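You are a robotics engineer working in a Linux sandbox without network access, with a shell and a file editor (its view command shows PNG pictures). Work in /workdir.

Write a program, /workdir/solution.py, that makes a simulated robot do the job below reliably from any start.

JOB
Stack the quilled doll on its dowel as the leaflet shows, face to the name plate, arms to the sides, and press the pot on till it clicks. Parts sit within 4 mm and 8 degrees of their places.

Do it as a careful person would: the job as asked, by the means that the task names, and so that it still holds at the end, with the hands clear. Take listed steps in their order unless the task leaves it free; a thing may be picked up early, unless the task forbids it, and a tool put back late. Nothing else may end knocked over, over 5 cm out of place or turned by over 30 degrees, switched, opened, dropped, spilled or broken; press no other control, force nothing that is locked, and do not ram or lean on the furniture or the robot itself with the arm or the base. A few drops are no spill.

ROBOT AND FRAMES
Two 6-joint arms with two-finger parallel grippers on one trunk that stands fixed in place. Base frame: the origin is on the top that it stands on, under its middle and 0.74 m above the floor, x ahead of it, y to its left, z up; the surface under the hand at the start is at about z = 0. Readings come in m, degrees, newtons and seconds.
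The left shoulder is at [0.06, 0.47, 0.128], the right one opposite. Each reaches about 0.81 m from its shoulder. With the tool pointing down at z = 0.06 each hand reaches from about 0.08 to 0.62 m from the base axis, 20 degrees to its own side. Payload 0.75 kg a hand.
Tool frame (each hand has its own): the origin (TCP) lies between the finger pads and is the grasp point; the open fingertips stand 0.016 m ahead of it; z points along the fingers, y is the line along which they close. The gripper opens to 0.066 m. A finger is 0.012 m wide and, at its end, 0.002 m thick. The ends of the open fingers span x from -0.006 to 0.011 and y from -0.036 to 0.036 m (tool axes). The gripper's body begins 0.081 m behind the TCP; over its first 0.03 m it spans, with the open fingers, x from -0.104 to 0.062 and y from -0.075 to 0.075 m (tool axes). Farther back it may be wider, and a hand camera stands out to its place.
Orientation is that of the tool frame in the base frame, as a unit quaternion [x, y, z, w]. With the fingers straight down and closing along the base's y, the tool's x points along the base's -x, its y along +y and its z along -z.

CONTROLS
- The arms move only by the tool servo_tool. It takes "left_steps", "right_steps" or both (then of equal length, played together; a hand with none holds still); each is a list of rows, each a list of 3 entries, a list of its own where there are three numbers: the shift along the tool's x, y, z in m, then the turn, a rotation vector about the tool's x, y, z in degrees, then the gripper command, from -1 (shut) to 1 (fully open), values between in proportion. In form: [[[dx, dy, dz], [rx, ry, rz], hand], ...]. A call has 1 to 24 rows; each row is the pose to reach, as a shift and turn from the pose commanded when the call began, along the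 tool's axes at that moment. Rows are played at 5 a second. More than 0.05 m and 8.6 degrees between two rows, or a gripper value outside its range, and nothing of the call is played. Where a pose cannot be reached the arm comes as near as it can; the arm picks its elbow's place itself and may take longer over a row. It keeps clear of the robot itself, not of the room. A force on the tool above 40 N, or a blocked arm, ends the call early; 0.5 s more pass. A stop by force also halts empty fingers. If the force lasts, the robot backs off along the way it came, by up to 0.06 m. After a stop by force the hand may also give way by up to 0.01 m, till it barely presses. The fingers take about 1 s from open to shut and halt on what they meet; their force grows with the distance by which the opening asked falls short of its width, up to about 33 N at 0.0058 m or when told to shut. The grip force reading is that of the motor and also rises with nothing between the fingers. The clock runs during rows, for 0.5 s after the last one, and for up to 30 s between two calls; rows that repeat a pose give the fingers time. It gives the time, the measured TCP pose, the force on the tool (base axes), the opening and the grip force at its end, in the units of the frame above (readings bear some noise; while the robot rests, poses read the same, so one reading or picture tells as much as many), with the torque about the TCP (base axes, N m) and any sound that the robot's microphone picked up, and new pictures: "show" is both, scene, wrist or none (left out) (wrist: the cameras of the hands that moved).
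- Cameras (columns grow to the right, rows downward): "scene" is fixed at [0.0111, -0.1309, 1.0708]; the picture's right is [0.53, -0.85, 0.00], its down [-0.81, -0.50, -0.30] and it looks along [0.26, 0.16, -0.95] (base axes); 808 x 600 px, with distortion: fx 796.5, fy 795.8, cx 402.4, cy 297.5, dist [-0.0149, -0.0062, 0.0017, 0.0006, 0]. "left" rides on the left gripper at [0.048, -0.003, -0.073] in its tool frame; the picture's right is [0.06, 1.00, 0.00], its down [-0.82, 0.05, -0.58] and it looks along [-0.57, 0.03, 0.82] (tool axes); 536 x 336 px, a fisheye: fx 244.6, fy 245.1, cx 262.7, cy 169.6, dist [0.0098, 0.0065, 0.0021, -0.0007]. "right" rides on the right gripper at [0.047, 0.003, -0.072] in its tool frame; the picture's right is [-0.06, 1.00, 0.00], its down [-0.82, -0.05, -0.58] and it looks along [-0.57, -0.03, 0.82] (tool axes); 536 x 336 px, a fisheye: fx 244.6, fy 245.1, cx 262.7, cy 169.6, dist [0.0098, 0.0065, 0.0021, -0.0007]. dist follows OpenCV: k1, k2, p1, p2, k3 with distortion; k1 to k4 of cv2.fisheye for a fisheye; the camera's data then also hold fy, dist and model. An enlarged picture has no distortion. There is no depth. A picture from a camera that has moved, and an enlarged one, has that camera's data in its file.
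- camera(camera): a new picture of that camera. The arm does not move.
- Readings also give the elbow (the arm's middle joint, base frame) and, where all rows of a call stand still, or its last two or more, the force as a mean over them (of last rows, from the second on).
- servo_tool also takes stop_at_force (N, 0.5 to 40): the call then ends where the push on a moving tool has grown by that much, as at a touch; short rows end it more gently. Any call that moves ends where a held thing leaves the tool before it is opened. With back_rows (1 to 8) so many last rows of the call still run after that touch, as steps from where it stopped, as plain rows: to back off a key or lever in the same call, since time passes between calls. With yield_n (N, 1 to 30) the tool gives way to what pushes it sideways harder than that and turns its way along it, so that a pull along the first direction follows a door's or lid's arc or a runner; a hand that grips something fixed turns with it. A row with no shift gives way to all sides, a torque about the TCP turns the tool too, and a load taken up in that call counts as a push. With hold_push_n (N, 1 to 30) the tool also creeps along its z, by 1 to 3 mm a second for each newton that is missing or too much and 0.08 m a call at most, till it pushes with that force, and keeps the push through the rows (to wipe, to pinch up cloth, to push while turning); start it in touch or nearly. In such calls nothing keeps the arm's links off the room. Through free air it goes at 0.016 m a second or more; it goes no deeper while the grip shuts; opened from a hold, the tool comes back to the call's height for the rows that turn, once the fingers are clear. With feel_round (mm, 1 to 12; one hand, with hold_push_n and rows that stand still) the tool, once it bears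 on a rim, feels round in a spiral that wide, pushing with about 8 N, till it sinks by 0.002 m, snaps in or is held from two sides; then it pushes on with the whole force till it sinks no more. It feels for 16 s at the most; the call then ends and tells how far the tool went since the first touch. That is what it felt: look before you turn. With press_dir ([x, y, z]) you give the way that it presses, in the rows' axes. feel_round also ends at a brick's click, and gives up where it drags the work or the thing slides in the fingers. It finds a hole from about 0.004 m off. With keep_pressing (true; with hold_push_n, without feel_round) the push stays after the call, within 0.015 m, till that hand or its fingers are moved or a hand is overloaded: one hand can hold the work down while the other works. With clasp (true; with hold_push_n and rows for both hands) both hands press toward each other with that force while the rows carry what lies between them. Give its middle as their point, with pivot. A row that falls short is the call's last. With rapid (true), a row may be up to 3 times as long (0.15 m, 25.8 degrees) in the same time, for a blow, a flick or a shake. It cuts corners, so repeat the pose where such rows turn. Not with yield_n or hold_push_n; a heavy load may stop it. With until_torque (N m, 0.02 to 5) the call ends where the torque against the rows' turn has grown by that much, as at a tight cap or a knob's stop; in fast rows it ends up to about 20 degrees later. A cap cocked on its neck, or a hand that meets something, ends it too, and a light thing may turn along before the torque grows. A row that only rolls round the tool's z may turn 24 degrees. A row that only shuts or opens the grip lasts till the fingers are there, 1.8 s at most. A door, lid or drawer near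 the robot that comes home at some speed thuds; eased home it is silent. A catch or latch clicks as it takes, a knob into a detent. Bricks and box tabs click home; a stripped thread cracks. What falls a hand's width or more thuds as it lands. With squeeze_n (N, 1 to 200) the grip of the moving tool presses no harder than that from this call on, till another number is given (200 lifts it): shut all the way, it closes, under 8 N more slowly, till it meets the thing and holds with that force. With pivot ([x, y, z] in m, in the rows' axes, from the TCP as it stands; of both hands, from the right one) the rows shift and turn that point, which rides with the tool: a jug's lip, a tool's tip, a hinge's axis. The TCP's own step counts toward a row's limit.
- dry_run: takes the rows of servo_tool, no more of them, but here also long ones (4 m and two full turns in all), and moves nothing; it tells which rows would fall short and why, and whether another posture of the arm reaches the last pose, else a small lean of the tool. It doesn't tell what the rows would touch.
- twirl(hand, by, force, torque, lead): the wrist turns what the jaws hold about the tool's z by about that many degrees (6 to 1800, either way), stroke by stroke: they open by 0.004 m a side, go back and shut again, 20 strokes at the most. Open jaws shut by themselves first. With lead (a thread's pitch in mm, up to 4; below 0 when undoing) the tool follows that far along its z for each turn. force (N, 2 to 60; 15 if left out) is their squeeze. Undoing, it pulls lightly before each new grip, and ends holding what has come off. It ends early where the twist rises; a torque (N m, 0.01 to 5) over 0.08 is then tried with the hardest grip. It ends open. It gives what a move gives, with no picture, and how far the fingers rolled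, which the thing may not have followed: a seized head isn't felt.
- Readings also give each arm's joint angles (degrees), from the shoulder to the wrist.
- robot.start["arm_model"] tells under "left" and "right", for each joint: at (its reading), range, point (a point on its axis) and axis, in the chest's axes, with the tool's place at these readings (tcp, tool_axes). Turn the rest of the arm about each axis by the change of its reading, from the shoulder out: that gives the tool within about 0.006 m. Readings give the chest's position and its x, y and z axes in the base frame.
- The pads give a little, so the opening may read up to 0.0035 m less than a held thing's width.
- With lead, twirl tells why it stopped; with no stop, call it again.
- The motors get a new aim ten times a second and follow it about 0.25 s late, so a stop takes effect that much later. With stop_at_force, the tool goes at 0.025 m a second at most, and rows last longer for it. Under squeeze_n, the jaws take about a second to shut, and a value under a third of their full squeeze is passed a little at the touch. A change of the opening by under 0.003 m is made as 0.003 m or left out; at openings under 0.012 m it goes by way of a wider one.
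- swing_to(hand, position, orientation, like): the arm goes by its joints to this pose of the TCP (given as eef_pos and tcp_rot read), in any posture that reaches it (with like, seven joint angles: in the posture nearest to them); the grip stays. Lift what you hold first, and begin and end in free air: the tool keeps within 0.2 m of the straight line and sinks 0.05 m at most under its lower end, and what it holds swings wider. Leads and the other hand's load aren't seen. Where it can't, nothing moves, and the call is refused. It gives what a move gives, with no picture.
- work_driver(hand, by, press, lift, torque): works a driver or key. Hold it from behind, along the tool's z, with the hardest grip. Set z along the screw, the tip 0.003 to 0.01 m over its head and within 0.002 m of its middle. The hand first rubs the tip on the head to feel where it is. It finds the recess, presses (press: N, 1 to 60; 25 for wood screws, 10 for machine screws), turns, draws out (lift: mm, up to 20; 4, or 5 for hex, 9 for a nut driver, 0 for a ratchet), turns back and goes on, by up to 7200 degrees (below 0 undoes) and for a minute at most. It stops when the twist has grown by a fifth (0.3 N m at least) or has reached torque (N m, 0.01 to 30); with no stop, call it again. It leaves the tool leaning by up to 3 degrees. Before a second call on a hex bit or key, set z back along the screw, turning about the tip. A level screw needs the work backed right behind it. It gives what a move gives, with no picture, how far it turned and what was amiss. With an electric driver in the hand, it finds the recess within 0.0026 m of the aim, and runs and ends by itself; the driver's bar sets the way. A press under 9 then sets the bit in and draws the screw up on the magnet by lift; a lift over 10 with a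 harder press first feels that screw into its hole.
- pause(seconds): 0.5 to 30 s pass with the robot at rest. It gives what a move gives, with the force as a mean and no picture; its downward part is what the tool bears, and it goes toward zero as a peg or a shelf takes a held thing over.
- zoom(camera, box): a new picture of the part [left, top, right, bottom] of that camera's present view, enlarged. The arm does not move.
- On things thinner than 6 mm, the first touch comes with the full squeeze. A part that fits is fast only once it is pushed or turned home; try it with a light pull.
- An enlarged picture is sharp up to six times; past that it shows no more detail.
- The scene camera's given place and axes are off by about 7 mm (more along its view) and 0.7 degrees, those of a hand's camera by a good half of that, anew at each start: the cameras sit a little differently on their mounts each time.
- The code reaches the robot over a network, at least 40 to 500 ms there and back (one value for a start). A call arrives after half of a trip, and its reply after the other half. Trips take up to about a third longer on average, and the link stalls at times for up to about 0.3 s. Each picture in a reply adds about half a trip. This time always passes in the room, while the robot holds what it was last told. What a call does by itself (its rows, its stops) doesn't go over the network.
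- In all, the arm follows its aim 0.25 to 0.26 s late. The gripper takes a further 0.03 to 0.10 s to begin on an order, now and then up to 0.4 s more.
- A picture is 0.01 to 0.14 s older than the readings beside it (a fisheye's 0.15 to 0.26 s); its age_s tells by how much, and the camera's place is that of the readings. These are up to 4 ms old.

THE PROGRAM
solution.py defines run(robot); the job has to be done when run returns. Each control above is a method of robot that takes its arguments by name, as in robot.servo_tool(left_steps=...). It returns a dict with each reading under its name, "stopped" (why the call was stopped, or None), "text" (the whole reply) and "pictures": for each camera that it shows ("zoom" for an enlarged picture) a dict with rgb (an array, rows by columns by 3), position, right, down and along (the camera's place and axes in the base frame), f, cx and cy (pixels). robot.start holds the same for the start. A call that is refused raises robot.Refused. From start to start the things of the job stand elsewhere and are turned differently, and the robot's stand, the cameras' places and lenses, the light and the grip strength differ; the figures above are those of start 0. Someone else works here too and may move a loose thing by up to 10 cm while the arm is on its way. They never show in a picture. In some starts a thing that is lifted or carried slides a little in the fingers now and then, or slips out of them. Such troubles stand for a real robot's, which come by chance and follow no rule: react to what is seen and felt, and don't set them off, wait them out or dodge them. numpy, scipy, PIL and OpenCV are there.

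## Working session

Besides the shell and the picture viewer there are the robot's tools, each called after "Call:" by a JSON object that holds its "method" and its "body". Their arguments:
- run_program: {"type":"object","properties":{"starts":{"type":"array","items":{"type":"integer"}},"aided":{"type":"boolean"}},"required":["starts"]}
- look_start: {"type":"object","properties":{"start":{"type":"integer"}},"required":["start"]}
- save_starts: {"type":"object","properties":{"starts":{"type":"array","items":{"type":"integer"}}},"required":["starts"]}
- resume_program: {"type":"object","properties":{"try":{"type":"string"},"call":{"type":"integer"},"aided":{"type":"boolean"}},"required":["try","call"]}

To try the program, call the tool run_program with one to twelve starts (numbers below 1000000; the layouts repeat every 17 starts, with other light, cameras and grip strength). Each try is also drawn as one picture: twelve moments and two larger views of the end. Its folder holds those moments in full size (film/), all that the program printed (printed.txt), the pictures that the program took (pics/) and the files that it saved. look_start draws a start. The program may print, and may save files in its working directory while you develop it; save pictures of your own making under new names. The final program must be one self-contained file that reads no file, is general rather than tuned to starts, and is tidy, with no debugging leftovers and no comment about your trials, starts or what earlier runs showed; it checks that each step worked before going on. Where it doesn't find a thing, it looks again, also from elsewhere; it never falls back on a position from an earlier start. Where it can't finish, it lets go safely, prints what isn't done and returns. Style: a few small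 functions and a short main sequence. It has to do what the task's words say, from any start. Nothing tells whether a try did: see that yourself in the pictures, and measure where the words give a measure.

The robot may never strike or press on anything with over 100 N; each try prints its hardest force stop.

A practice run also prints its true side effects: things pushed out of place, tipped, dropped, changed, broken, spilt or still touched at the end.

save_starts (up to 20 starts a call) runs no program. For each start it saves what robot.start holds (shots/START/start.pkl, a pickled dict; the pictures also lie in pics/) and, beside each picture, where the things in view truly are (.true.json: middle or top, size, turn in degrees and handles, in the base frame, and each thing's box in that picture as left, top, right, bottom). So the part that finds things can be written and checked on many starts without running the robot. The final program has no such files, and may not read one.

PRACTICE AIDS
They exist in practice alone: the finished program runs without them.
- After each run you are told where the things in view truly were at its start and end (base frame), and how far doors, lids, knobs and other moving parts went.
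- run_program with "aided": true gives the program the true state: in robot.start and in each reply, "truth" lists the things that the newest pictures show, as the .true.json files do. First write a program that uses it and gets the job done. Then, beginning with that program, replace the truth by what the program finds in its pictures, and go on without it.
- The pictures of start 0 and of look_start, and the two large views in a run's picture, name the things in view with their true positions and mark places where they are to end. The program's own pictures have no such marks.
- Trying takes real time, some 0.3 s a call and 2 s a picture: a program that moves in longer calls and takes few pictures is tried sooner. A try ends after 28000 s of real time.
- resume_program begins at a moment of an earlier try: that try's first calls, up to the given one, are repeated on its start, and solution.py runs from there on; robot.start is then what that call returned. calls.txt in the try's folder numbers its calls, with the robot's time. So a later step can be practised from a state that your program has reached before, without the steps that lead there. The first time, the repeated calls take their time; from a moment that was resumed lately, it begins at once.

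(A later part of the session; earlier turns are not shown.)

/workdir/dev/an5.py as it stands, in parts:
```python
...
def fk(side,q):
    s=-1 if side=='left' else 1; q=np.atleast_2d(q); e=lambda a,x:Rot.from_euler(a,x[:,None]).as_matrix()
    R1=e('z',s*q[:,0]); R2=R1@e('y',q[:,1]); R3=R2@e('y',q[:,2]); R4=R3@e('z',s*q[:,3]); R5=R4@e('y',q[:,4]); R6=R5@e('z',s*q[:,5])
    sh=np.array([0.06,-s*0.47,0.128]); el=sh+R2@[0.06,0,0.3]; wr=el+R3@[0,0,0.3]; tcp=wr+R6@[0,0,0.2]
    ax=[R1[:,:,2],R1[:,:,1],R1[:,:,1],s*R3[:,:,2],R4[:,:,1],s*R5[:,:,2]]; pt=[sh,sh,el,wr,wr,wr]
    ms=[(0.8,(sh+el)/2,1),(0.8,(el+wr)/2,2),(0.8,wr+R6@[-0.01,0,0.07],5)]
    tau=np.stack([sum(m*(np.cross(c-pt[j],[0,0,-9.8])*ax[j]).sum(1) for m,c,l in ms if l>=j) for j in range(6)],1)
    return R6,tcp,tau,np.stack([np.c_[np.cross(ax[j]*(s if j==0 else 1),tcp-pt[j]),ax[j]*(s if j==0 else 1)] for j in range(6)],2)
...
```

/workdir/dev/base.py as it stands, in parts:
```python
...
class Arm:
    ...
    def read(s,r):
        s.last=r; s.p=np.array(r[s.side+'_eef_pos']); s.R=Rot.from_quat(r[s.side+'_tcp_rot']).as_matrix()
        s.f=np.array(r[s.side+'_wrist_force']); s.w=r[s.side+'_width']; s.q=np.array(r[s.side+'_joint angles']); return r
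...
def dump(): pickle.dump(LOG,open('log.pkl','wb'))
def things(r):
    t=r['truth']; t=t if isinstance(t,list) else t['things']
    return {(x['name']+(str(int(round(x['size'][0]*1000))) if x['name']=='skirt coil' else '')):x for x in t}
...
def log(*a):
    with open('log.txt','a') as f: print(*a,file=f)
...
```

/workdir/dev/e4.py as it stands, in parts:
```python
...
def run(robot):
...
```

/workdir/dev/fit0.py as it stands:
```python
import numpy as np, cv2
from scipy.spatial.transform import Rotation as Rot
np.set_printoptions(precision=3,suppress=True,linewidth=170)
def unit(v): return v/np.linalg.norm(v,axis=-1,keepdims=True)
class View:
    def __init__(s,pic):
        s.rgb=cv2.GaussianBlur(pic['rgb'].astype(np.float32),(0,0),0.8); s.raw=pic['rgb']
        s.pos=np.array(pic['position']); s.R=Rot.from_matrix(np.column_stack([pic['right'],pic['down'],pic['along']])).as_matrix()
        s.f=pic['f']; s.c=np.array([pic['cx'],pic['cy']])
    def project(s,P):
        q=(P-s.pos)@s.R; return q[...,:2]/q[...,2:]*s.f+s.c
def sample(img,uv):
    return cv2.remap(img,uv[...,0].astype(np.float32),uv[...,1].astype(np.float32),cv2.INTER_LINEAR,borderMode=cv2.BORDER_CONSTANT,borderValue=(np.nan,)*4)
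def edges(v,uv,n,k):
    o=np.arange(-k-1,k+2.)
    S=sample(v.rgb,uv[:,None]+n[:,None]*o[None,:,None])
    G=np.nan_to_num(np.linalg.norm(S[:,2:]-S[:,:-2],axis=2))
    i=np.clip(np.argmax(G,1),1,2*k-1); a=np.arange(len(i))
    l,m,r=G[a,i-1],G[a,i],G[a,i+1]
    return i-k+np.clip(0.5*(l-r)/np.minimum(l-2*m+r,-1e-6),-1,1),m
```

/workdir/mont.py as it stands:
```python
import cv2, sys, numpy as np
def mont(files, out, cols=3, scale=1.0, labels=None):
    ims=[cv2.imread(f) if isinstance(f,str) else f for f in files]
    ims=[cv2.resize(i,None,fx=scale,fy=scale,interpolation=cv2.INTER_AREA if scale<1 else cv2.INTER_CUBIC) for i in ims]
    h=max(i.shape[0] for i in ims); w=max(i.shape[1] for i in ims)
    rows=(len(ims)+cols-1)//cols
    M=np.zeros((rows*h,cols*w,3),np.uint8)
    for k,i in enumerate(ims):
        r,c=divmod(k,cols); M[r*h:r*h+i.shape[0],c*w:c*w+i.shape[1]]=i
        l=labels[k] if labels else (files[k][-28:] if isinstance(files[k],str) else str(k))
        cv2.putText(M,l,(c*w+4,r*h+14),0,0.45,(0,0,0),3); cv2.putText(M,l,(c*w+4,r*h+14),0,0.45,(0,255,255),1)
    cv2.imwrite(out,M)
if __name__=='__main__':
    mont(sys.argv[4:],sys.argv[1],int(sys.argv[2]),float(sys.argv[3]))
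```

Call:
{"method": "run_program", "body": {"starts": [14,0], "aided": true}}

```text
start 14: the program ran to its end; ended at 236 s after 196 calls; force stops 0; side effects: none; picture: runs/007_start14/film.png
truly, at the start (base frame, m): doll stand middle [0.176, -0.037, 0.09], turned -91.0 degrees; skirt coil middle [0.319, 0.169, 0.013], turned 16.0 degrees; skirt coil middle [0.124, 0.077, 0.013], turned -57.0 degrees; skirt coil middle [0.338, 0.284, 0.005], turned -59.0 degrees; skirt coil middle [0.286, -0.058, 0.005], turned 99.0 degrees; skirt coil middle [0.243, 0.105, 0.013], turned -5.0 degrees; skirt coil middle [0.128, 0.186, 0.013], turned 15.0 degrees; belt coil middle [0.228, -0.152, 0.013], turned -28.0 degrees; bodice coil middle [0.417, -0.248, 0.01], turned 132.0 degrees; pair of arms middle [0.309, 0.027, 0.019], turned -29.0 degrees; necklace coil middle [0.376, -0.186, 0.005], turned -88.0 degrees; doll head middle [0.206, -0.339, 0.013], turned 108.0 degrees; head pad coil middle [0.343, -0.298, 0.013], turned -154.0 degrees; water pot middle [0.24, -0.21, 0.024], turned -90.0 degrees; board of doll parts middle [0.24, -0.21, 0.004], turned -90.0 degrees; doll leaflet middle [0.503, 0.083, 0.133], turned -94.0 degrees
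truly, at the end (base frame, m): doll stand middle [0.176, -0.037, 0.09], turned -91.0 degrees; skirt coil middle [0.319, 0.169, 0.013], turned 16.0 degrees; skirt coil middle [0.124, 0.077, 0.013], turned -57.0 degrees; skirt coil middle [0.338, 0.284, 0.005], turned -59.0 degrees; skirt coil middle [0.286, -0.058, 0.005], turned 99.0 degrees; skirt coil middle [0.243, 0.105, 0.013], turned -5.0 degrees; skirt coil middle [0.128, 0.186, 0.013], turned 15.0 degrees; belt coil middle [0.228, -0.152, 0.013], turned -28.0 degrees; bodice coil middle [0.417, -0.248, 0.01], turned 132.0 degrees; pair of arms middle [0.309, 0.027, 0.019], turned -29.0 degrees; necklace coil middle [0.376, -0.186, 0.005], turned -88.0 degrees; doll head middle [0.206, -0.339, 0.013], turned 108.0 degrees; head pad coil middle [0.343, -0.298, 0.013], turned -154.0 degrees; water pot middle [0.24, -0.21, 0.024], turned -90.0 degrees; doll leaflet middle [0.503, 0.083, 0.133], turned -94.0 degrees; board of skirt coils middle [0.223, 0.142, 0.004], turned -90.0 degrees

start 0: the program ran to its end; ended at 229 s after 196 calls; force stops 0; side effects: none; picture: runs/007_start0/film.png
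truly, at the start (base frame, m): doll stand middle [0.25, -0.075, 0.09], turned -90.0 degrees; skirt coil middle [0.277, 0.177, 0.013], turned 3.0 degrees; skirt coil middle [0.267, 0.021, 0.013], turned -13.0 degrees; skirt coil middle [0.085, 0.126, 0.005], turned -112.0 degrees; skirt coil middle [0.386, 0.066, 0.013], turned 19.0 degrees; skirt coil middle [0.314, -0.161, 0.012], turned 163.0 degrees; skirt coil middle [0.255, 0.253, 0.005], turned -90.0 degrees; belt coil middle [0.22, -0.2, 0.013], turned -90.0 degrees; bodice coil middle [0.399, -0.381, 0.013], turned 18.0 degrees; pair of arms middle [0.444, -0.25, 0.018], turned 101.0 degrees; necklace coil middle [0.394, -0.058, 0.005], turned 96.0 degrees; doll head middle [0.352, -0.418, 0.013], turned 143.0 degrees; head pad coil middle [0.415, -0.132, 0.005], turned 172.0 degrees; water pot middle [0.29, -0.26, 0.024], turned -90.0 degrees; board of skirt coils middle [0.29, 0.11, 0.004], turned -90.0 degrees; board of doll parts middle [0.29, -0.26, 0.004], turned -90.0 degrees
truly, at the end (base frame, m): doll stand middle [0.25, -0.075, 0.09], turned -90.0 degrees; skirt coil middle [0.277, 0.177, 0.013], turned 3.0 degrees; skirt coil middle [0.267, 0.021, 0.013], turned -13.0 degrees; skirt coil middle [0.085, 0.126, 0.005], turned -112.0 degrees; skirt coil middle [0.386, 0.066, 0.013], turned 19.0 degrees; skirt coil middle [0.314, -0.161, 0.012], turned 163.0 degrees; skirt coil middle [0.255, 0.253, 0.005], turned -90.0 degrees; belt coil middle [0.22, -0.2, 0.013], turned -90.0 degrees; bodice coil middle [0.399, -0.381, 0.013], turned 18.0 degrees; pair of arms middle [0.444, -0.25, 0.018], turned 101.0 degrees; necklace coil middle [0.394, -0.058, 0.005], turned 96.0 degrees; doll head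 middle [0.352, -0.418, 0.013], turned 143.0 degrees; head pad coil middle [0.415, -0.132, 0.005], turned 172.0 degrees; water pot middle [0.29, -0.26, 0.024], turned -90.0 degrees; board of doll parts middle [0.29, -0.26, 0.004], turned -90.0 degrees; board of skirt coils middle [0.29, 0.11, 0.004], turned -90.0 degrees
```

```bash
cd /workdir; head -8 runs/007_start14/log.txt; cat > dev/an7.py <<'E'
import sys,pickle,time; sys.path[:0]=['/workdir','/workdir/dev']
from fit0 import *
from mont import mont
from an5 import fk
from scipy.optimize import least_squares
ims=[];f=[]
for run in('007_start14','007_start0'):
    L=pickle.load(open(f'/workdir/runs/{run}/log.pkl','rb')); rec=[r for t,r in L if t=='rec'][0]
    q=np.radians([53,3,91,22,66,128]); J=fk('right',q)[3][0]
    def ik(p,R): return np.degrees(least_squares(lambda q:np.r_[fk('right',q)[1][0]-p,Rot.from_matrix(fk('right',q)[0][0]@R.T).as_rotvec()],q).x)
    lag=np.array([ik(c,R0)-ik(p,R) for c,R0,p,R,t,k,F in rec]); print('lag pct',np.percentile(lag,[3,25,50,75,97],axis=0).round(2).tolist())
    if run=='007_start14':
        for i in list(range(0,15)): print(rec[i][4],rec[i][5],((rec[i][0]-rec[i][2])*1000).round(1),lag[i].round(2))
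    ims+=[r['pictures']['zoom']['rgb'][:,:,::-1].copy() for t,r in L if t=='doll head' or (t=='bodice coil' and run[-1]=='0')]
    f+=[np.clip(r['pictures']['zoom']['rgb'][:,:,::-1]*1.6,0,255).astype(np.uint8) for t,r in L if t=='fingright']
mont([i[100:440,100:440] for i in ims],'/workdir/v/a.png',4,1); mont(f[:3],'/workdir/v/b.png',3,1)
E
python3 dev/an7.py
```

```text
left [-0.005   0.0021 -0.0028] [ 30.9  -4.    0.   92.3   6.4 105.1  26.4] None
left [-0.0019  0.0005 -0.0002] [ 21.9 -28.9   0.  114.7  29.9  97.6  84.7] None
left [-0.0004 -0.0001 -0.0002] [ 11.7 -23.2   0.  112.5  26.1  66.6 130.4] None
left [ 0.0007 -0.0008 -0.0008] [31.7  7.6  0.  76.2 24.5 92.5 99.4] None
left [0.0023 0.0002 0.0026] [ 56.9   5.    0.   82.6  19.   68.8 137.8] None
left [-0.0004  0.0016  0.0003] [47.5 -0.8  0.  98.2 39.1 92.4 75.2] None
left [-0.0004  0.0008  0.0015] [ 68.6  -2.4   0.   89.6  -8.7 104.6 -35.6] None
left [-0.0001  0.0006  0.0004] [ 73.6 -16.2   0.  108.4 -30.2  88.8 -87.5] None
lag pct [[-0.53, -1.27, -1.71, 0.09, -0.05, -0.41], [-0.29, -1.1, -1.32, 0.14, 0.13, -0.2], [0.02, -0.67, -0.94, 0.21, 0.24, 0.06], [0.16, -0.15, -0.52, 0.33, 0.34, 0.2], [0.27, 0.12, -0.08, 0.49, 0.56, 0.32]]
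117.2 0 [-0.2  3.7  9.5] [ 0.28 -0.16 -1.36  0.13  0.36  0.25]
118.4 1 [-0.4  3.3  9.2] [ 0.26 -0.24 -1.21  0.14  0.3   0.2 ]
119.6 1 [-0.4  3.2  8.7] [ 0.26 -0.25 -1.1   0.13  0.21  0.26]
121.2 1 [-0.4  3.1  8.5] [ 0.25 -0.26 -1.05  0.13  0.17  0.23]
124.9 1 [-0.5  2.9  8.3] [ 0.22 -0.23 -1.07  0.16  0.29  0.13]
125.8 0 [-0.4  0.3 13.1] [ 0.01 -1.12 -0.8   0.13  0.14  0.07]
127.0 1 [-0.6  0.4 12.9] [ 0.04 -1.13 -0.75  0.13  0.09  0.09]
128.2 1 [-0.5  0.3 12.7] [ 0.02 -1.13 -0.71  0.14  0.06  0.05]
129.9 1 [-0.8  0.2 12.6] [ 0.06 -1.2  -0.61  0.11 -0.02  0.24]
133.5 1 [-0.7  0.1 12.1] [ 0.03 -1.13 -0.62  0.12  0.05  0.21]
134.4 0 [-1.6  0.9 14.2] [ 0.15 -1.15 -0.94  0.2   0.24  0.16]
135.5 1 [-1.6  0.9 13.9] [ 0.15 -1.15 -0.88  0.21  0.19  0.14]
136.7 1 [-1.5  0.8 13.7] [ 0.18 -1.08 -0.97  0.07  0.31  0.22]
138.3 1 [-1.5  0.9 13.3] [ 0.15 -1.06 -0.89  0.18  0.23  0.22]
142.0 1 [-1.4  1.  12.7] [ 0.14 -0.96 -0.91  0.19  0.27  0.2 ]
lag pct [[-0.43, -1.58, -1.28, -0.14, -0.24, -0.41], [-0.23, -1.1, -1.04, -0.03, -0.06, -0.12], [0.14, -0.74, -0.78, 0.05, 0.05, 0.18], [0.4, -0.4, -0.47, 0.18, 0.1, 0.34], [0.5, -0.14, 0.19, 0.3, 0.32, 0.52]]
```

View /workdir/v/a.png

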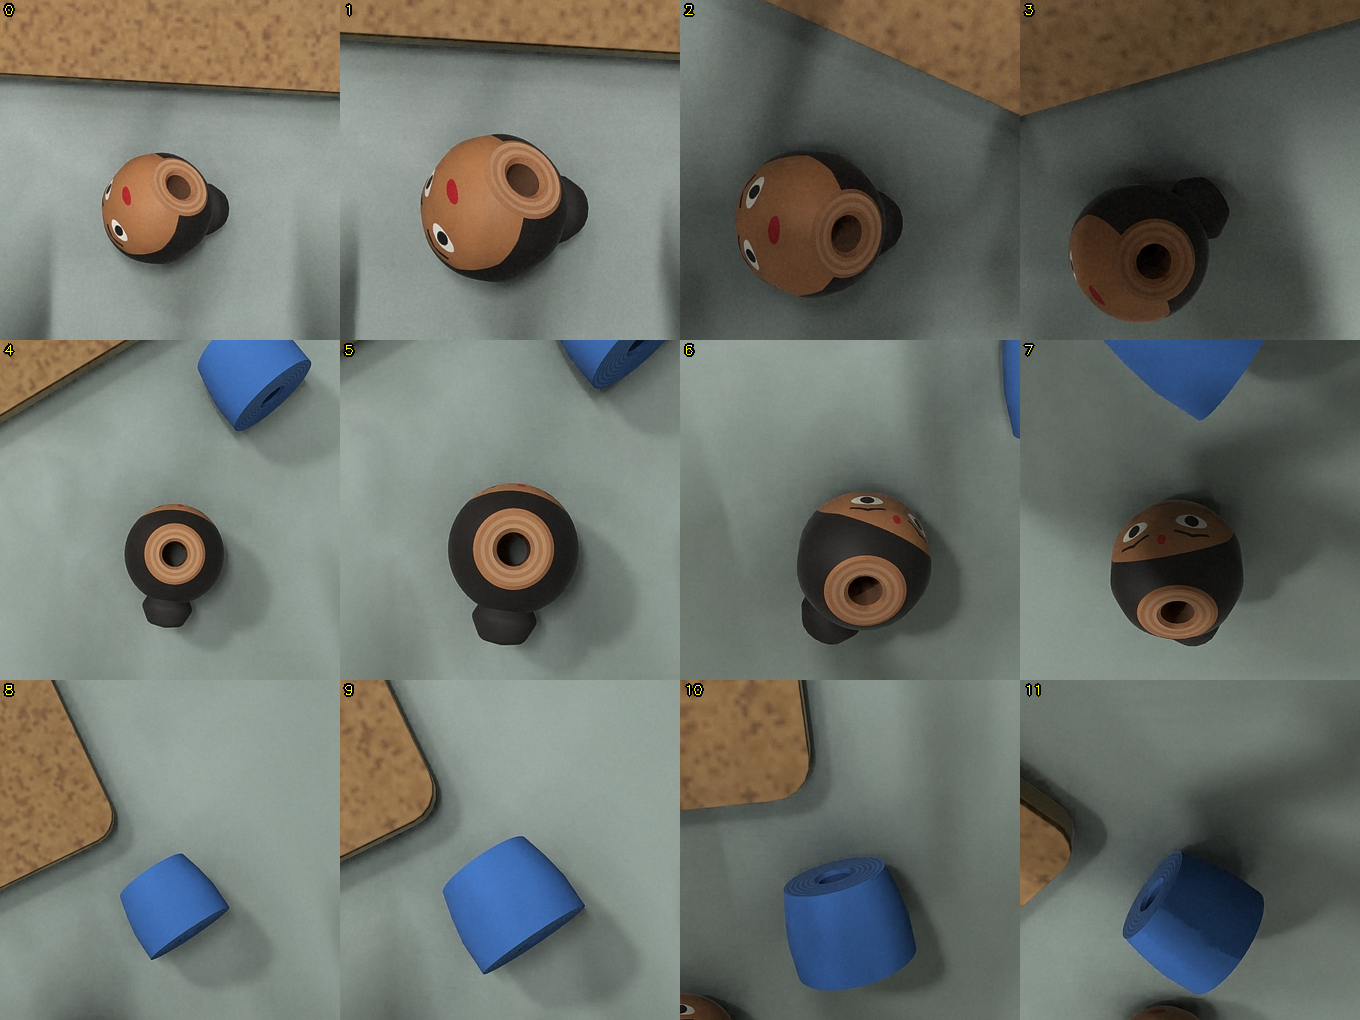

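View /workdir/v/b.png

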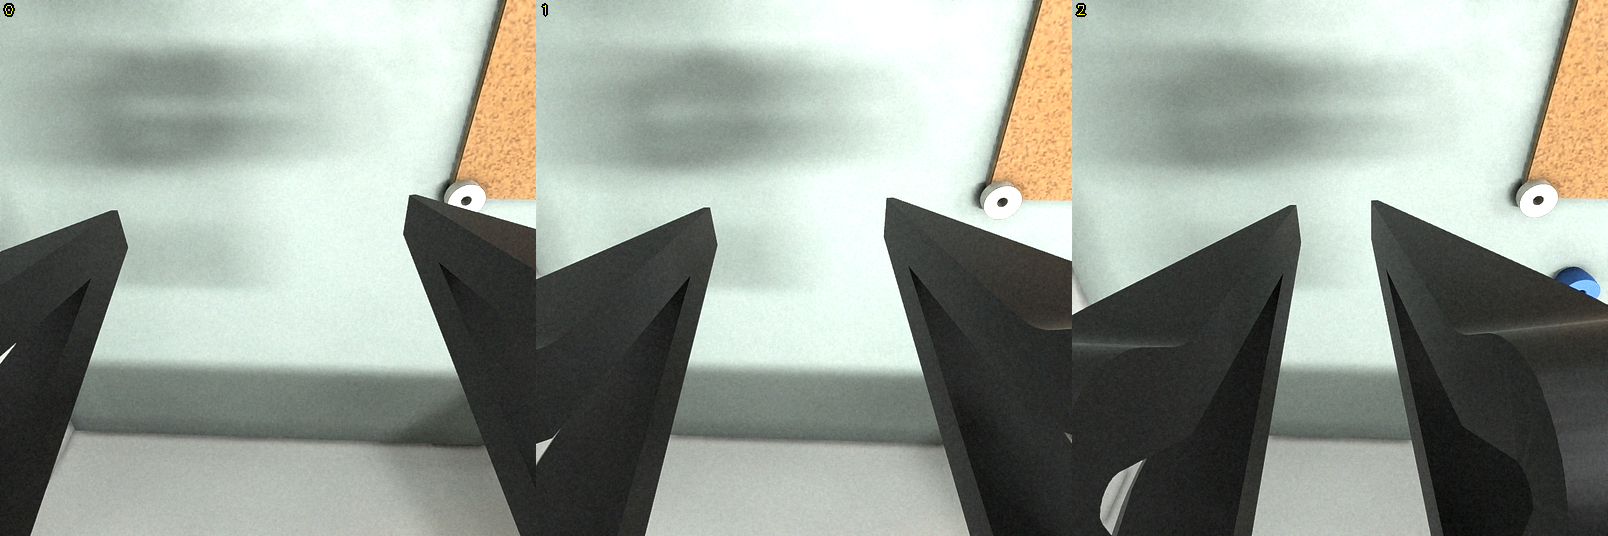

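```bash
cd /workdir
cat > dev/an8.py <<'E'
import sys,pickle,time; sys.path[:0]=['/workdir','/workdir/dev']
from fit0 import *
from an5 import fk
from scipy.optimize import least_squares
im=np.full((400,1200,3),255,np.uint8); im[::50]=200; im[:,::50]=200; im[200]=0; im[:,200::400]=0
for run,col in(('007_start14',(0,0,255)),('007_start0',(255,0,0))):
    L=pickle.load(open(f'/workdir/runs/{run}/log.pkl','rb')); rec=[r for t,r in L if t=='rec'][0]
    q=np.radians([53,3,91,22,66,128])
    def ik(p,R): return np.degrees(least_squares(lambda q:np.r_[fk('right',q)[1][0]-p,Rot.from_matrix(fk('right',q)[0][0]@R.T).as_rotvec()],q).x)
    C=np.array([ik(r[0],r[1]) for r in rec]); Q=np.array([ik(r[2],r[3]) for r in rec])
    for i in range(1,len(rec)):
        if rec[i][5]==0:
            for j in range(3): cv2.circle(im,(int(200+400*j+100*(C[i,j]-Q[i-1,j]+[0,.7,.8][j])),int(200-100*(Q[i,j]-Q[i-1,j]))),2,col,-1)
cv2.imwrite('/workdir/v/a.png',im)
E
python3 dev/an8.py
```

```text
(no output)
```

View /workdir/v/a.png

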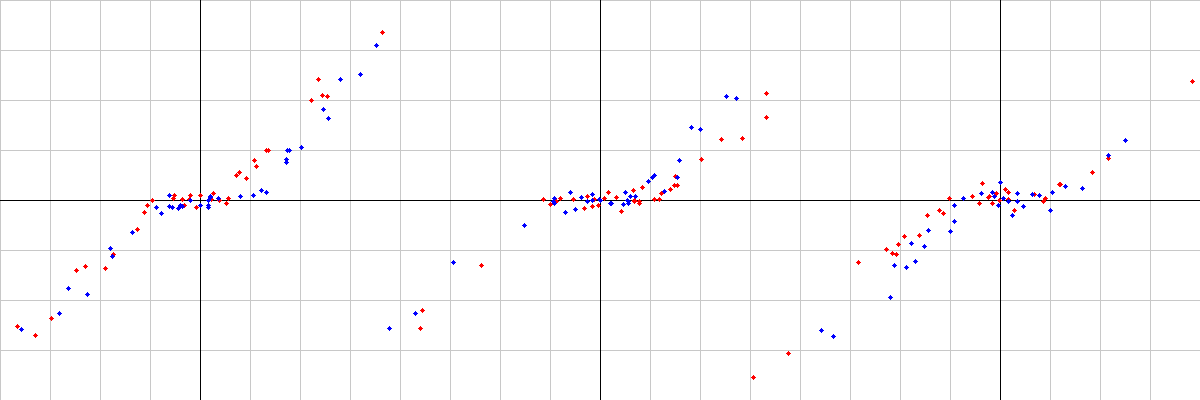

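```bash
cd /workdir; mkdir -p src
cat > src/a_geom.py <<'E'
"""Stack the quilled doll on its dowel and press the pot on.

The hand cameras first calibrate both arms on the cork boards and map the table. Each part is
then found by fitting its shape to enlarged pictures, gripped, measured again in the fingers,
guided down the dowel and checked on its seat. Poses are 4 x 4 matrices; lengths are in metres.
"""
from itertools import combinations

import cv2
import numpy as np
from scipy.optimize import least_squares
from scipy.spatial import cKDTree
from scipy.spatial.transform import Rotation

MM = 0.001
UP = np.array([0.0, 0.0, 1.0])


class Setback(Exception):
    """A step did not work and may be tried again."""


# ---------------------------------------------------------------- geometry

def unit(v):
    return v / np.maximum(np.linalg.norm(v, axis=-1, keepdims=True), 1e-12)


def shift(p):
    """Pure translation(s)."""
    p = np.asarray(p, float)
    T = np.tile(np.eye(4), p.shape[:-1] + (1, 1))
    T[..., :3, 3] = p
    return T


def spin(rotvec):
    """Pure rotation(s) by a rotation vector in radians."""
    T = shift(np.zeros(np.shape(rotvec)))
    R = Rotation.from_rotvec(np.reshape(rotvec, (-1, 3))).as_matrix()
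    T[..., :3, :3] = R.reshape(T.shape[:-2] + (3, 3))
    return T


def turn(axis, degrees):
    return spin(np.multiply.outer(np.radians(degrees), np.eye(3)["xyz".index(axis)]))


def inverse(T):
    return np.linalg.inv(T)


def origin(T):
    return T[..., :3, 3]


def moved_to(T, p):
    return shift(p - origin(T)) @ T


def rotate(T, vectors):
    return vectors @ np.swapaxes(T[..., :3, :3], -1, -2)


def transform(T, points):
    return rotate(T, points) + T[..., None, :3, 3]


def rotvec_of(T):
    R = Rotation.from_matrix(T[..., :3, :3].reshape(-1, 3, 3))
    return R.as_rotvec().reshape(T.shape[:-2] + (3,))


def angle_of(T):
    return np.degrees(np.linalg.norm(rotvec_of(T), axis=-1))


def tilt_of(T):
    return np.degrees(np.arccos(np.clip(T[..., 2, 2], -1, 1)))


def yaw_of(T):
    return np.degrees(np.arctan2(-T[..., 0, 1], T[..., 1, 1]))


def wrap(degrees, period=360):
    return (degrees + period / 2) % period - period / 2


def grid(*axes):
    """All combinations of the given values, one to a row."""
    return np.stack(np.meshgrid(*axes, indexing="ij"), -1).reshape(-1, len(axes)).astype(float)


E
cat > src/b_models.py <<'E'
# ---------------------------------------------------------------- shapes of the things

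class Lathe:
    """A turned solid, given by (radius, height) pairs in mm, with or without a dowel hole."""

    def __init__(self, profile, colour, bored=False, frame=np.eye(4)):
        self.outer, self.colour, self.frame = np.array(profile) * MM, colour, frame
        low, high = profile[0][1], profile[-1][1]
        bore = [(4.2, low), (3.5, low + 0.8), (3.5, high - 0.8), (4.2, high)]
        self.inner = np.array(bore if bored else [(0, low), (0, high)]) * MM
        self.corners = np.vstack([self.outer, self.inner[::-1]])
        self.sides = np.roll(self.corners, -1, 0) - self.corners
        self.normals = unit(self.sides[:, ::-1] * [1, -1])

    @staticmethod
    def swept(rz, angle):
        return np.stack([rz[:, 0] * np.cos(angle), rz[:, 0] * np.sin(angle), rz[:, 1]], -1)

    def contains(self, points):
        x, y, z = transform(inverse(self.frame), points).T
        outer = np.interp(z, self.outer[:, 1], self.outer[:, 0], left=0, right=0)
        inner = np.interp(z, self.inner[:, 1], self.inner[:, 0])
        return (np.hypot(x, y) < outer - 0.02 * MM) & (np.hypot(x, y) > inner + 0.02 * MM)

    def rims(self, eye):
        """Points and tangents of the circles that show as edges."""
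        angle = np.linspace(0, 2 * np.pi, int(20 + 2500 * self.outer[:, 0].max()), endpoint=False)
        outward = eye[0] * np.cos(angle) + eye[1] * np.sin(angle)
        facing = (self.normals[:, :1] * (outward - self.corners[:, :1])
                  + self.normals[:, 1:] * (eye[2] - self.corners[:, 1:])) > 0
        sharp = (self.normals * np.roll(self.normals, 1, 0)).sum(1) < 0.77
        shows = (facing != np.roll(facing, 1, 0)) | (facing & sharp[:, None])
        i, k = np.nonzero(shows & (self.corners[:, :1] > 0))
        return self.swept(self.corners[i], angle[k]), np.c_[-np.sin(angle[k]), np.cos(angle[k]), 0 * k]

    def flanks(self, eye):
        """Points and tangents of the straight lines where the surface curves out of sight."""
        i, rz = self.along_sides(len(self.outer) - 1, 1.2 * MM)
        normal = self.normals[i]
        cosine = (rz[:, 0] - normal[:, 1] * (eye[2] - rz[:, 1]) / normal[:, 0]) / (np.hypot(*eye[:2]) + 1e-9)
        seen = np.repeat(np.nonzero(abs(cosine) < 1)[0], 2)
        angle = np.arctan2(eye[1], eye[0]) + np.arccos(cosine[seen]) * (-1) ** np.arange(len(seen))
        return self.swept(rz[seen], angle), self.swept(unit(self.sides[i[seen]]), angle)

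    def along_sides(self, count, spacing):
        steps = np.ceil(np.linalg.norm(self.sides[:count], axis=1) / spacing).astype(int)
        i = np.repeat(np.arange(count), steps)
        share = np.concatenate([(np.arange(n) + 0.5) / n for n in steps])
        return i, self.corners[i] + self.sides[i] * share[:, None]

    def outline(self, eye):
        eye = transform(inverse(self.frame), eye)[0]
        points, tangents = map(np.vstack, zip(self.rims(eye), self.flanks(eye)))
        return transform(self.frame, points), rotate(self.frame, tangents)

    def surface(self, spacing):
        """Evenly spread points and normals of the outside."""
        i, rz = self.along_sides(len(self.corners), spacing / 8)
        outside = (i < len(self.outer)) | (i == len(self.corners) - 1)
        area = np.cumsum(2 * np.pi * rz[:, 0] * spacing / 8 * outside)
        k = np.searchsorted(area, np.arange(spacing ** 2 / 2, area[-1], spacing ** 2))
        angle = np.arange(len(k)) * np.pi * (3 - 5 ** 0.5)
        return (transform(self.frame, self.swept(rz[k], angle)),
                rotate(self.frame, self.swept(self.normals[i[k]], angle)))


class Part:
    """A part of the doll: z runs up its hole, x to its front, the origin is where it is gripped.

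    `period` is the turn after which it looks the same (0 if round); `two_sided` parts have no top.
    """

    def __init__(self, name, lathes, period=0, two_sided=False):
        self.name, self.lathes, self.period, self.two_sided = name, lathes, period, two_sided
        self.colour, body = lathes[0].colour, lathes[0].outer
        self.radius, self.below, self.above = body[:, 0].max(), -body[0, 1], body[-1, 1]
        self.spacing = MM + self.radius / 12
        surfaces = [lathe.surface(self.spacing) for lathe in lathes]
        points, normals = map(np.vstack, zip(*surfaces))
        paint = np.repeat([lathe.colour for lathe in lathes], [len(s[0]) for s in surfaces])
        bare = ~self.contains(points + 0.1 * MM * normals)
        self.points, self.normals, self.paint = points[bare], normals[bare], paint[bare]

    def contains(self, points):
        return np.any([lathe.contains(points) for lathe in self.lathes], axis=0)

    def outline(self, eye):
        """Points and tangents of the edges that are seen from `eye`."""
        points, tangents = map(np.vstack, zip(*(lathe.outline(eye) for lathe in self.lathes)))
        rays = points + np.geomspace(0.3 * MM, 40 * MM, 14)[:, None, None] * unit(eye - points)
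        seen = ~self.contains(rays.reshape(-1, 3)).reshape(len(rays), -1).any(0)
        return points[seen], tangents[seen]


def coil(name, colour, diameter, height=10):
    profile = [(diameter / 2, -height / 2), (diameter / 2, height / 2)]
    return Part(name, [Lathe(profile, colour, True)], two_sided=True)


def pair_of_arms():
    across = turn("x", 90)
    forearm = [(2.7, 0), (2.7, 23.5), (3.8, 25.5), (2.9, 29.5), (1.8, 30.5)]
    return Part("pair of arms", [
        Lathe([(13.5, -4.5), (13.5, 4.5)], "blue", True),
        Lathe([(4.3, -24), (4.3, 24)], "blue", frame=across),
        Lathe([(2.8, -39), (2.8, 39)], "skin", frame=across),
        Lathe(forearm, "skin", frame=shift([0, 41 * MM, 0])),
        Lathe(forearm, "skin", frame=shift([0, -41 * MM, 0]))], period=180)


def doll_head():
    half = [(14, 2), (13.2, 5.8), (11.2, 9.6), (8, 13)]
    skull = Lathe([(r, -z) for r, z in half[::-1]] + half, "hair", True)
    bun = Lathe([(4.5, 12.5), (7, 16.5), (4.5, 21.5)], "hair", frame=turn("y", -90))
    head = Part("head", [skull, bun], period=360)
    x, y, z = head.points.T
    head.paint[(abs(z) > 12.9 * MM) | ((x > 0.47 * abs(y)) & (z < 5.5 * MM))] = "skin"
    return head


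BODICE = Part("bodice", [Lathe([(11.5, -15), (13.5, -2), (13.5, 5)], "blue", True)])
ARMS, HEAD = pair_of_arms(), doll_head()
POT = Part("pot", [Lathe([(9, -12.5), (13.5, -8.5), (15.5, -3.5), (15.5, 3.5), (12.5, 9.5),
                          (7.5, 12.5), (7.5, 15), (10.5, 18.5)], "clay")])
LEAFLET_ORDER = [
    coil("red skirt coil", "red", 56), coil("yellow skirt coil", "yellow", 51),
    coil("teal skirt coil", "teal", 46), coil("orange skirt coil", "orange", 41),
    coil("purple skirt coil", "purple", 36), coil("pink skirt coil", "pink", 31),
    coil("belt", "green", 22), BODICE, ARMS, coil("necklace", "gold", 17, 9), HEAD,
    coil("head pad", "white", 23, 9), POT]

BASE_HALF, BASE_TOP, DOWEL_TOP = 48 * MM, 22 * MM, 179 * MM


def seat_height(part):
    """Height of the part's origin in the finished doll."""
    under = LEAFLET_ORDER[:LEAFLET_ORDER.index(part)]
    return BASE_TOP + sum(p.below + p.above for p in under) + part.below


class Stand:
    """The stand, with the dowel bare from a given height up; x points to the name plate."""

    def __init__(self, bare_from):
        top = DOWEL_TOP / MM
        self.dowel = Part("dowel", [Lathe([(3, max(bare_from / MM, 120)), (3, top - 3), (1.4, top)], "wood")])

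    def outline(self, eye):
        """The dowel's edges and, on each side, whichever edge of the base stands out farthest."""
        edges = [self.dowel.outline(eye)]
        ledges = np.array([(BASE_HALF - 0.2 * MM, BASE_TOP - 0.8 * MM), (50 * MM, 7.5 * MM), (50 * MM, 0.5 * MM)])
        for side in turn("z", [0, 90, 180, 270]):
            x, z = max(ledges, key=lambda ledge: (ledge[0] - eye @ side[:3, 0]) / (eye[2] - ledge[1]))
            points = transform(side, grid([x], np.linspace(-0.9 * x, 0.9 * x, 30), [z]))
            edges.append((points, np.tile(side[:3, 1], (len(points), 1))))
        return tuple(map(np.vstack, zip(*edges)))


E
cat > src/c_vision.py <<'E'
# ---------------------------------------------------------------- vision

TABLE_RGB = np.array([0.56, 0.62, 0.59])  # pictures are balanced so that the table has this colour
COLOURS = {  # hue, its tolerance, least and most saturation
    "red": (1, 8, 0.42, 1), "yellow": (59, 8, 0.4, 1), "teal": (165, 14, 0.34, 1),
    "orange": (28, 9, 0.58, 1), "purple": (271, 20, 0.24, 1), "pink": (324, 22, 0.14, 0.6),
    "green": (103, 18, 0.32, 1), "blue": (215, 14, 0.34, 1), "gold": (46, 7, 0.38, 1),
    "clay": (15, 7, 0.54, 1), "skin": (26, 12, 0.3, 1), "cork": (33, 7, 0.36, 0.58),
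    "wood": (12, 16, 0.1, 0.53)}
FINGER = np.array([(-3.6, 0, 16), (6.2, 0, 16), (-3.6, 2, 16), (6.2, 2, 16),
                   (-21, 3, -40), (29, 3, -40), (-21, 28, -40), (29, 28, -40)]) * MM


def colour_map(rgb, colour, size):
    """How surely, from 0 to 1, each pixel has that colour; `size` is the thing's width in pixels."""
    hue, saturation, value = cv2.split(cv2.cvtColor(rgb, cv2.COLOR_RGB2HSV))
    if colour in COLOURS:
        middle, tolerance, least, most = COLOURS[colour]
        margins = [(tolerance - abs(wrap(hue - middle))) / 3, (saturation - least) / 0.06,
                   (most + 0.03 - saturation) / 0.06, (value - 0.14) / 0.04]
    elif colour == "hair":
        margins = [(0.52 - value / surroundings(value, size)) / 0.1, (0.4 - saturation) / 0.1]
    else:
        margins = [(value / surroundings(value, size) - 1.15) / 0.1, (0.16 - saturation) / 0.06,
                   (rgb[..., 0] / (rgb[..., 1] + 1e-6) - 0.93) / 0.02]
    return np.clip(0.5 + np.min(margins, axis=0), 0, 1).astype(np.float32)


def surroundings(value, size):
    """Median brightness around each pixel."""
    small = cv2.resize(np.uint8(np.clip(value * 160, 1, 255)), None, fx=8 / size, fy=8 / size,
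                       interpolation=cv2.INTER_AREA)
    return cv2.resize(cv2.medianBlur(small, 17), value.shape[::-1]) / np.float32(160)


def sample(image, uv, outside=np.nan):
    u, v = np.float32(uv[..., 0]), np.float32(uv[..., 1])
    return cv2.remap(image, u, v, cv2.INTER_LINEAR, borderMode=cv2.BORDER_CONSTANT, borderValue=(outside,) * 4)


def camera_pose(picture):
    T = shift(picture["position"])
    T[:3, :3] = np.column_stack([picture["right"], picture["down"], picture["along"]])
    return shift(origin(T)) @ spin(rotvec_of(T))


def table_colour(pictures):
    pixels = np.vstack([picture["rgb"][::4, ::4].reshape(-1, 3) for picture in pictures]).astype(float)
    pale = pixels[(pixels.max(1) < 1.35 * pixels.min(1)) & (pixels[:, 1] > 0.6 * np.median(pixels[:, 1]))]
    return np.median(pale, axis=0)


class View:
    """An undistorted picture with its camera's pose."""

    def __init__(self, picture, pose, gain):
        self.rgb = cv2.GaussianBlur(np.float32(picture["rgb"] * gain), (0, 0), 0.8)
        self.pose, self.eye = pose, origin(pose)
        self.f, self.centre = picture["f"], np.array([picture["cx"], picture["cy"]])
        self.clear = np.ones(self.rgb.shape[:2], np.float32)

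    def project(self, points):
        local = (points - self.eye) @ self.pose[:3, :3]
        return self.centre + self.f * local[..., :2] / np.maximum(local[..., 2:], MM)

    def rays(self, uv):
        return unit(rotate(self.pose, np.insert((uv - self.centre) / self.f, 2, 1, axis=-1)))

    def pixels_per_metre(self, point):
        return self.f / max((point - self.eye) @ self.pose[:3, 2], 0.02)

    def hide(self, points):
        """Disregard what lies behind the hull of these points."""
        hull = cv2.convexHull(np.int32(self.project(points)))
        cv2.fillConvexPoly(self.clear, hull, 0)
        cv2.polylines(self.clear, [hull], True, 0, int(3 + self.f / 100))


def edge_offsets(view, uv, normals, reach):
    """How far along each normal the likeliest edge lies; its contrast; whether it is in sight."""
    steps = np.arange(-reach - 2, reach + 3.0)
    line = uv[:, None] + normals[:, None] * steps[:, None]
    shades = np.sqrt(sample(view.rgb, line, 0))
    slope = np.linalg.norm(shades[:, 2:] - shades[:, :-2], axis=2)
    before, here, after = slope[:, :-2], slope[:, 1:-1], slope[:, 2:]
    clear = sample(view.clear, line, 0) > 0.99
    peaks = here * (here >= before) * (here >= after) * clear[:, :-4] * clear[:, 4:]
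    best = np.arange(len(uv)), np.argmax(peaks * np.exp(-(steps[2:-2] / reach) ** 2), axis=1)
    finer = 0.5 * (before - after)[best] / np.minimum((before - 2 * here + after)[best], -1e-9)
    return best[1] - reach + np.clip(finer, -1, 1), peaks[best], clear[:, reach + 2]


def fit_edges(view, shape, pose, reaches, expected=None, firmness=(1, 1, 1, 3, 3, 3)):
    """Move a pose till the shape's outline lies on the picture's edges: (pose, share that fits).

    `firmness` ties it to the expected pose, in pixels for each metre and radian of departure.
    """
    expected, tie = pose if expected is None else expected, np.square(firmness, dtype=float)
    for reach in reaches:
        points, tangents = shape.outline(origin(inverse(pose) @ view.pose))
        points = transform(pose, points)
        uv = view.project(points)
        normals = unit(view.project(points + 1e-5 * rotate(pose, tangents)) - uv)[:, ::-1] * [1, -1]
        offset, contrast, seen = edge_offsets(view, uv, normals, reach)
        slopes = np.stack([((view.project(points + 1e-6 * e) - uv) * normals).sum(1) for e in np.eye(3)], 1) / 1e-6
        J = np.c_[slopes, np.cross(points - origin(pose), slopes)]
        back = np.r_[origin(expected) - origin(pose), rotvec_of(expected @ inverse(pose))]
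        step = np.zeros(6)
        for spread in np.linspace(reach, 0.3 * reach, 4):
            weight = np.minimum(contrast / 0.04, 1) ** 2 * seen / (1 + ((offset - J @ step) / spread) ** 2) ** 2
            step = np.linalg.solve(J.T * weight @ J + np.diag(tie), J.T @ (weight * offset) + tie * back)
        pose = moved_to(spin(step[3:]) @ pose, origin(pose) + step[:3])
    fits = np.minimum(contrast / 0.025, 1) ** 2 * np.exp(-((offset - J @ step) / 1.3) ** 2)
    return pose, fits[seen].sum() / max(seen.sum(), 0.3 * len(seen))


class Patch:
    """The patch of a part's colour nearest to where the part is expected in a view."""

    def __init__(self, view, part, near):
        self.view, self.part, self.distance = view, part, np.linalg.norm(near - view.eye)
        size = 2 * part.radius * view.pixels_per_metre(near)
        sure = {colour: colour_map(view.rgb, colour, size) for colour in set(part.paint)}
        mask = np.uint8(cv2.GaussianBlur(sure[part.colour] * view.clear, (0, 0), size / 50) > 0.5)
        _, labels, stats, centres = cv2.connectedComponentsWithStats(mask)
        sized = [i for i in range(1, len(stats)) if 0.15 < stats[i, 4] / size ** 2 < 2.2]
        if not sized:
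            raise Setback(f"the {part.name} is not in view")
        best = min(sized, key=lambda i: np.linalg.norm(centres[i] - view.project(near)))
        self.centre, self.area = centres[best], stats[best, 4]
        self.reward = {colour: np.minimum(2 * sure[colour] - 1, 1 if colour == part.colour else 0.1) * view.clear
                       for colour in sure}

    def cover(self, poses):
        """Pixels of the part's surface points in each pose, and the area that each one covers."""
        points = transform(poses, self.part.points)
        sight = self.view.eye - points
        depth = -sight @ self.view.pose[:3, 2]
        facing = np.maximum((rotate(poses, self.part.normals) * sight).sum(-1), 0)
        return self.view.project(points), facing * (self.part.spacing * self.view.f) ** 2 / depth ** 3

    def centred(self, turns):
        """Poses with these rotations in which the part lies over the patch."""
        poses = moved_to(turns, self.view.eye + self.distance * self.view.rays(self.centre))
        uv, area = self.cover(poses)
        area = area * (self.part.paint == self.part.colour) + 1e-9
        middle = (uv * area[..., None]).sum(1) / area.sum(1)[:, None]
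        return moved_to(turns, self.view.eye + self.distance * self.view.rays(2 * self.centre - middle))

    def match(self, poses):
        """About 1 for a pose that explains the patch exactly."""
        uv, area = self.cover(poses)
        painted = {colour: self.part.paint == colour for colour in self.reward}
        return sum((sample(self.reward[colour], uv[:, k], 0) * area[:, k]).sum(1)
                   for colour, k in painted.items()) / self.area

    def polish(self, pose):
        noise = np.random.default_rng(0)
        for scale in np.geomspace(1, 0.25, 6):
            moves = rotate(self.view.pose, noise.normal(size=(80, 3)) * [0.6 * MM, 0.6 * MM, 4 * MM] * scale)
            tries = moved_to(spin(noise.normal(size=(80, 3)) * 0.1 * scale) @ pose, origin(pose) + moves)
            best = tries[np.argsort(-self.match(tries))[:8]]
            pose = moved_to(spin(rotvec_of(best @ inverse(pose)).mean(0)) @ pose, origin(best).mean(0))
        return pose


def difference(part, a, b):
    """Degrees between two poses of a part, leaving out the turns that make no difference."""
    between = inverse(a) @ b
    tilt = abs(wrap(tilt_of(between), 180)) if part.two_sided else tilt_of(between)
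    return np.maximum(tilt, abs(wrap(yaw_of(between), part.period))) if part.period else tilt


def likeliest_poses(patch, count):
    """The best of all ways that the part could lie, no two of them alike."""
    poses = patch.centred(spin(Rotation.random(2500 if patch.part.period else 400, 0).as_rotvec()))
    poses, chosen = poses[np.argsort(-patch.match(poses))], []
    while len(chosen) < count:
        chosen.append(poses[0])
        poses = poses[difference(patch.part, poses[0], poses) > 20]
    return chosen


def locate(view, part, guess):
    """The pose of a part that lies near the guess, however it is turned."""
    patch, found = Patch(view, part, origin(guess)), []
    starts = [patch.centred(guess[None])[0]] + [patch.polish(T) for T in likeliest_poses(patch, 5)]
    for start in starts:
        pose, share = fit_edges(view, part, start, (10, 7), firmness=(1, 1, 1, 60, 60, 60))
        pose, share = fit_edges(view, part, pose, (5, 4, 3, 3, 2, 2))
        match = patch.match(pose[None])[0]
        found.append((share + match - min(difference(part, guess, pose), 20) / 500, share, match, pose))
    _, share, match, pose = max(found, key=lambda entry: entry[0])
    if share < 0.4 or match < 0.55:
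        raise Setback(f"what is in view does not look like the {part.name}")
    if part.two_sided and pose[:3, 2] @ guess[:3, 2] < 0:
        pose = pose @ turn("x", 180)
    off = yaw_of(inverse(pose) @ guess)
    return pose @ turn("z", off - wrap(off, part.period) if part.period else off)


E
cat > dev/t1.py <<'E'
import sys,pickle,time; sys.path[:0]=['/workdir','/workdir/dev']
exec(''.join(open(f'/workdir/src/{f}.py').read() for f in('a_geom','b_models','c_vision')).replace("    if share < 0.4","    global LAST; LAST=sorted([np.round(f[1:3],2).tolist() for f in found],key=sum)[::-1]\n    if share < 0.0").replace("match < 0.55","match < -9"))
from mont import mont
from base import things
NAMES={'doll head':HEAD,'water pot':POT,'bodice coil':BODICE,'pair of arms':ARMS,'belt coil':LEAFLET_ORDER[6],'necklace coil':LEAFLET_ORDER[9],'head pad coil':LEAFLET_ORDER[11]}
def draw(v,shape,T,half=110,z=1.5):
    im=np.clip(v.rgb[:,:,::-1]*255*(0.75+0.25*v.clear[...,None]),0,255).astype(np.uint8); c=v.project(origin(T))
    M=np.array([[z,0,z*(half-c[0])],[0,z,z*(half-c[1])]]); im=cv2.warpAffine(im,M,(int(2*half*z),)*2,flags=cv2.INTER_CUBIC)
    for u in v.project(transform(T,shape.outline(origin(inverse(T)@v.pose))[0])):
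        u=M@np.r_[u,1]; cv2.circle(im,(int(u[0]+.5),int(u[1]+.5)),0,(0,255,0),-1)
    return im
if __name__=='__main__':
  ims=[];F=[]
  for run in('005_start13','007_start14','007_start0'):
    L=pickle.load(open(f'/workdir/runs/{run}/log.pkl','rb')); TH={}
    for t,r in L:
        if isinstance(r,dict): TH.update(things(r))
    gain=TABLE_RGB/table_colour([L[0][1]['pictures']['right']]); seen=set()
    for t,r in L:
        if t in NAMES and 'zoom' in r['pictures']:
            if run[2]=='5' and t in seen: continue
            seen.add(t)
            p=r['pictures']['zoom']; v=View(p,camera_pose(p),gain); t0=time.time()
            try: T=locate(v,NAMES[t],shift(TH[t]['centre']))
            except Setback as e: print(t,e); continue
            print(run,t,((origin(T)-TH[t]['centre'])*1000).round(1),'tilt',tilt_of(T).round(1),TH[t]['tilt'],'yaw',yaw_of(T).round(1),TH[t]['yaw'],LAST[0],LAST[2],'%.1fs'%(time.time()-t0))
            ims.append(draw(v,NAMES[t],T,*((220,0.72) if t=='pair of arms' else (110,1.44)))); F.append((t,p,gain,T))
  mont(ims,'/workdir/v/a.png',6,1); pickle.dump(F,open('/workdir/v/fits.pkl','wb'))
E
python3 dev/t1.py
```

```text
005_start13 doll head [ 1.  14.6 16.1] tilt 6.3 0 yaw 101.6 -169.0 [0.62, 1.0] [0.5, 0.66] 0.7s
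005_start13 water pot [ 0.3 10.7 10.7] tilt 5.3 0 yaw -0.1 -90.0 [0.82, 1.3] [0.59, 1.29] 0.3s
005_start13 bodice coil [ 5.4 12.4  9.8] tilt 170.1 0 yaw -0.9 -161.0 [0.52, 0.84] [0.45, 0.82] 0.2s
005_start13 pair of arms [ 0.6 10.1  1.7] tilt 6.0 0 yaw -86.0 -176.0 [0.66, 0.94] [0.53, 0.94] 1.0s
005_start13 belt coil [-0.9  8.1 12.9] tilt 3.4 0 yaw -0.0 -150.0 [0.84, 0.96] [0.8, 0.96] 0.2s
005_start13 necklace coil [ 7.9 21.7 13.1] tilt 7.4 0 yaw 0.2 -31.0 [0.94, 0.89] [0.94, 0.88] 0.2s
005_start13 head pad coil [ 0.4  8.2 13.4] tilt 3.5 0 yaw 0.0 166.0 [0.84, 0.96] [0.83, 0.96] 0.2s
007_start14 doll head [-6.   1.5  5.2] tilt 136.7 139 yaw 15.6 108.0 [0.69, 0.76] [0.33, 0.48] 0.7s
007_start14 doll head [-3.6 -0.9  5.6] tilt 137.1 139 yaw 16.7 108.0 [0.63, 0.77] [0.42, 0.45] 0.6s
007_start14 doll head [42.8 23.5 25. ] tilt 93.5 139 yaw 44.7 108.0 [0.67, 0.89] [0.29, 0.9] 0.6s
007_start14 doll head [-12.   -1.5   5. ] tilt 137.8 139 yaw 14.0 108.0 [0.61, 0.85] [0.45, 0.51] 0.6s
007_start14 bodice coil [-2.3 -2.   9.4] tilt 4.8 0 yaw -0.0 132.0 [0.9, 0.95] [0.88, 0.94] 0.2s
007_start14 bodice coil [-0.3 -4.3  9.3] tilt 3.1 0 yaw -0.1 132.0 [0.91, 0.96] [0.84, 0.95] 0.2s
007_start14 bodice coil [-4.3 -4.1  6.8] tilt 1.7 0 yaw -0.0 132.0 [0.76, 0.94] [0.53, 0.88] 0.2s
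007_start14 bodice coil [-12.4  -9.6  -1.4] tilt 7.6 0 yaw -0.1 132.0 [0.58, 0.79] [0.5, 0.74] 0.2s
007_start14 pair of arms [-4.5 -3.9 -7.8] tilt 168.3 6 yaw 56.9 -29.0 [0.67, 0.92] [0.58, 0.9] 1.0s
007_start14 pair of arms [-1.5 -4.5 -8.3] tilt 168.7 6 yaw 56.3 -29.0 [0.62, 0.92] [0.61, 0.86] 1.1s
007_start0 doll head [-2.   1.1 -6.7] tilt 1.6 0 yaw 49.0 143.0 [0.73, 0.86] [0.71, 0.69] 0.6s
007_start0 doll head [-0.2  0.9 -6.3] tilt 2.3 0 yaw 48.7 143.0 [0.74, 0.89] [0.72, 0.69] 0.6s
007_start0 doll head [-1.8 -5.2 -6.1] tilt 1.3 0 yaw 49.9 143.0 [0.65, 0.81] [0.42, 0.46] 0.7s
007_start0 doll head [-7.5 -2.5 -3.2] tilt 0.5 0 yaw 68.1 143.0 [0.65, 0.48] [0.61, 0.24] 0.6s
007_start0 bodice coil [-4.3 -6.8 -9.7] tilt 81.9 81 yaw -73.2 18.0 [0.73, 0.98] [0.62, 0.89] 0.2s
007_start0 bodice coil [-2.3 -7.8 -9.1] tilt 81.8 81 yaw -73.0 18.0 [0.81, 0.99] [0.61, 0.9] 0.2s
007_start0 bodice coil [-3.3 -0.5 -1.1] tilt 103.4 81 yaw -57.2 18.0 [0.56, 0.88] [0.41, 0.85] 0.2s
007_start0 bodice coil [-13.2  -8.3  -1.7] tilt 66.7 81 yaw 6.6 18.0 [0.37, 0.94] [0.31, 0.93] 0.2s
007_start0 pair of arms [ -5.1  -4.4 -22.4] tilt 178.6 0 yaw 8.3 101.0 [0.73, 0.89] [0.66, 0.87] 1.1s
007_start0 pair of arms [ -2.5  -4.3 -21.7] tilt 178.9 0 yaw 8.3 101.0 [0.72, 0.92] [0.65, 0.87] 1.0s
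```

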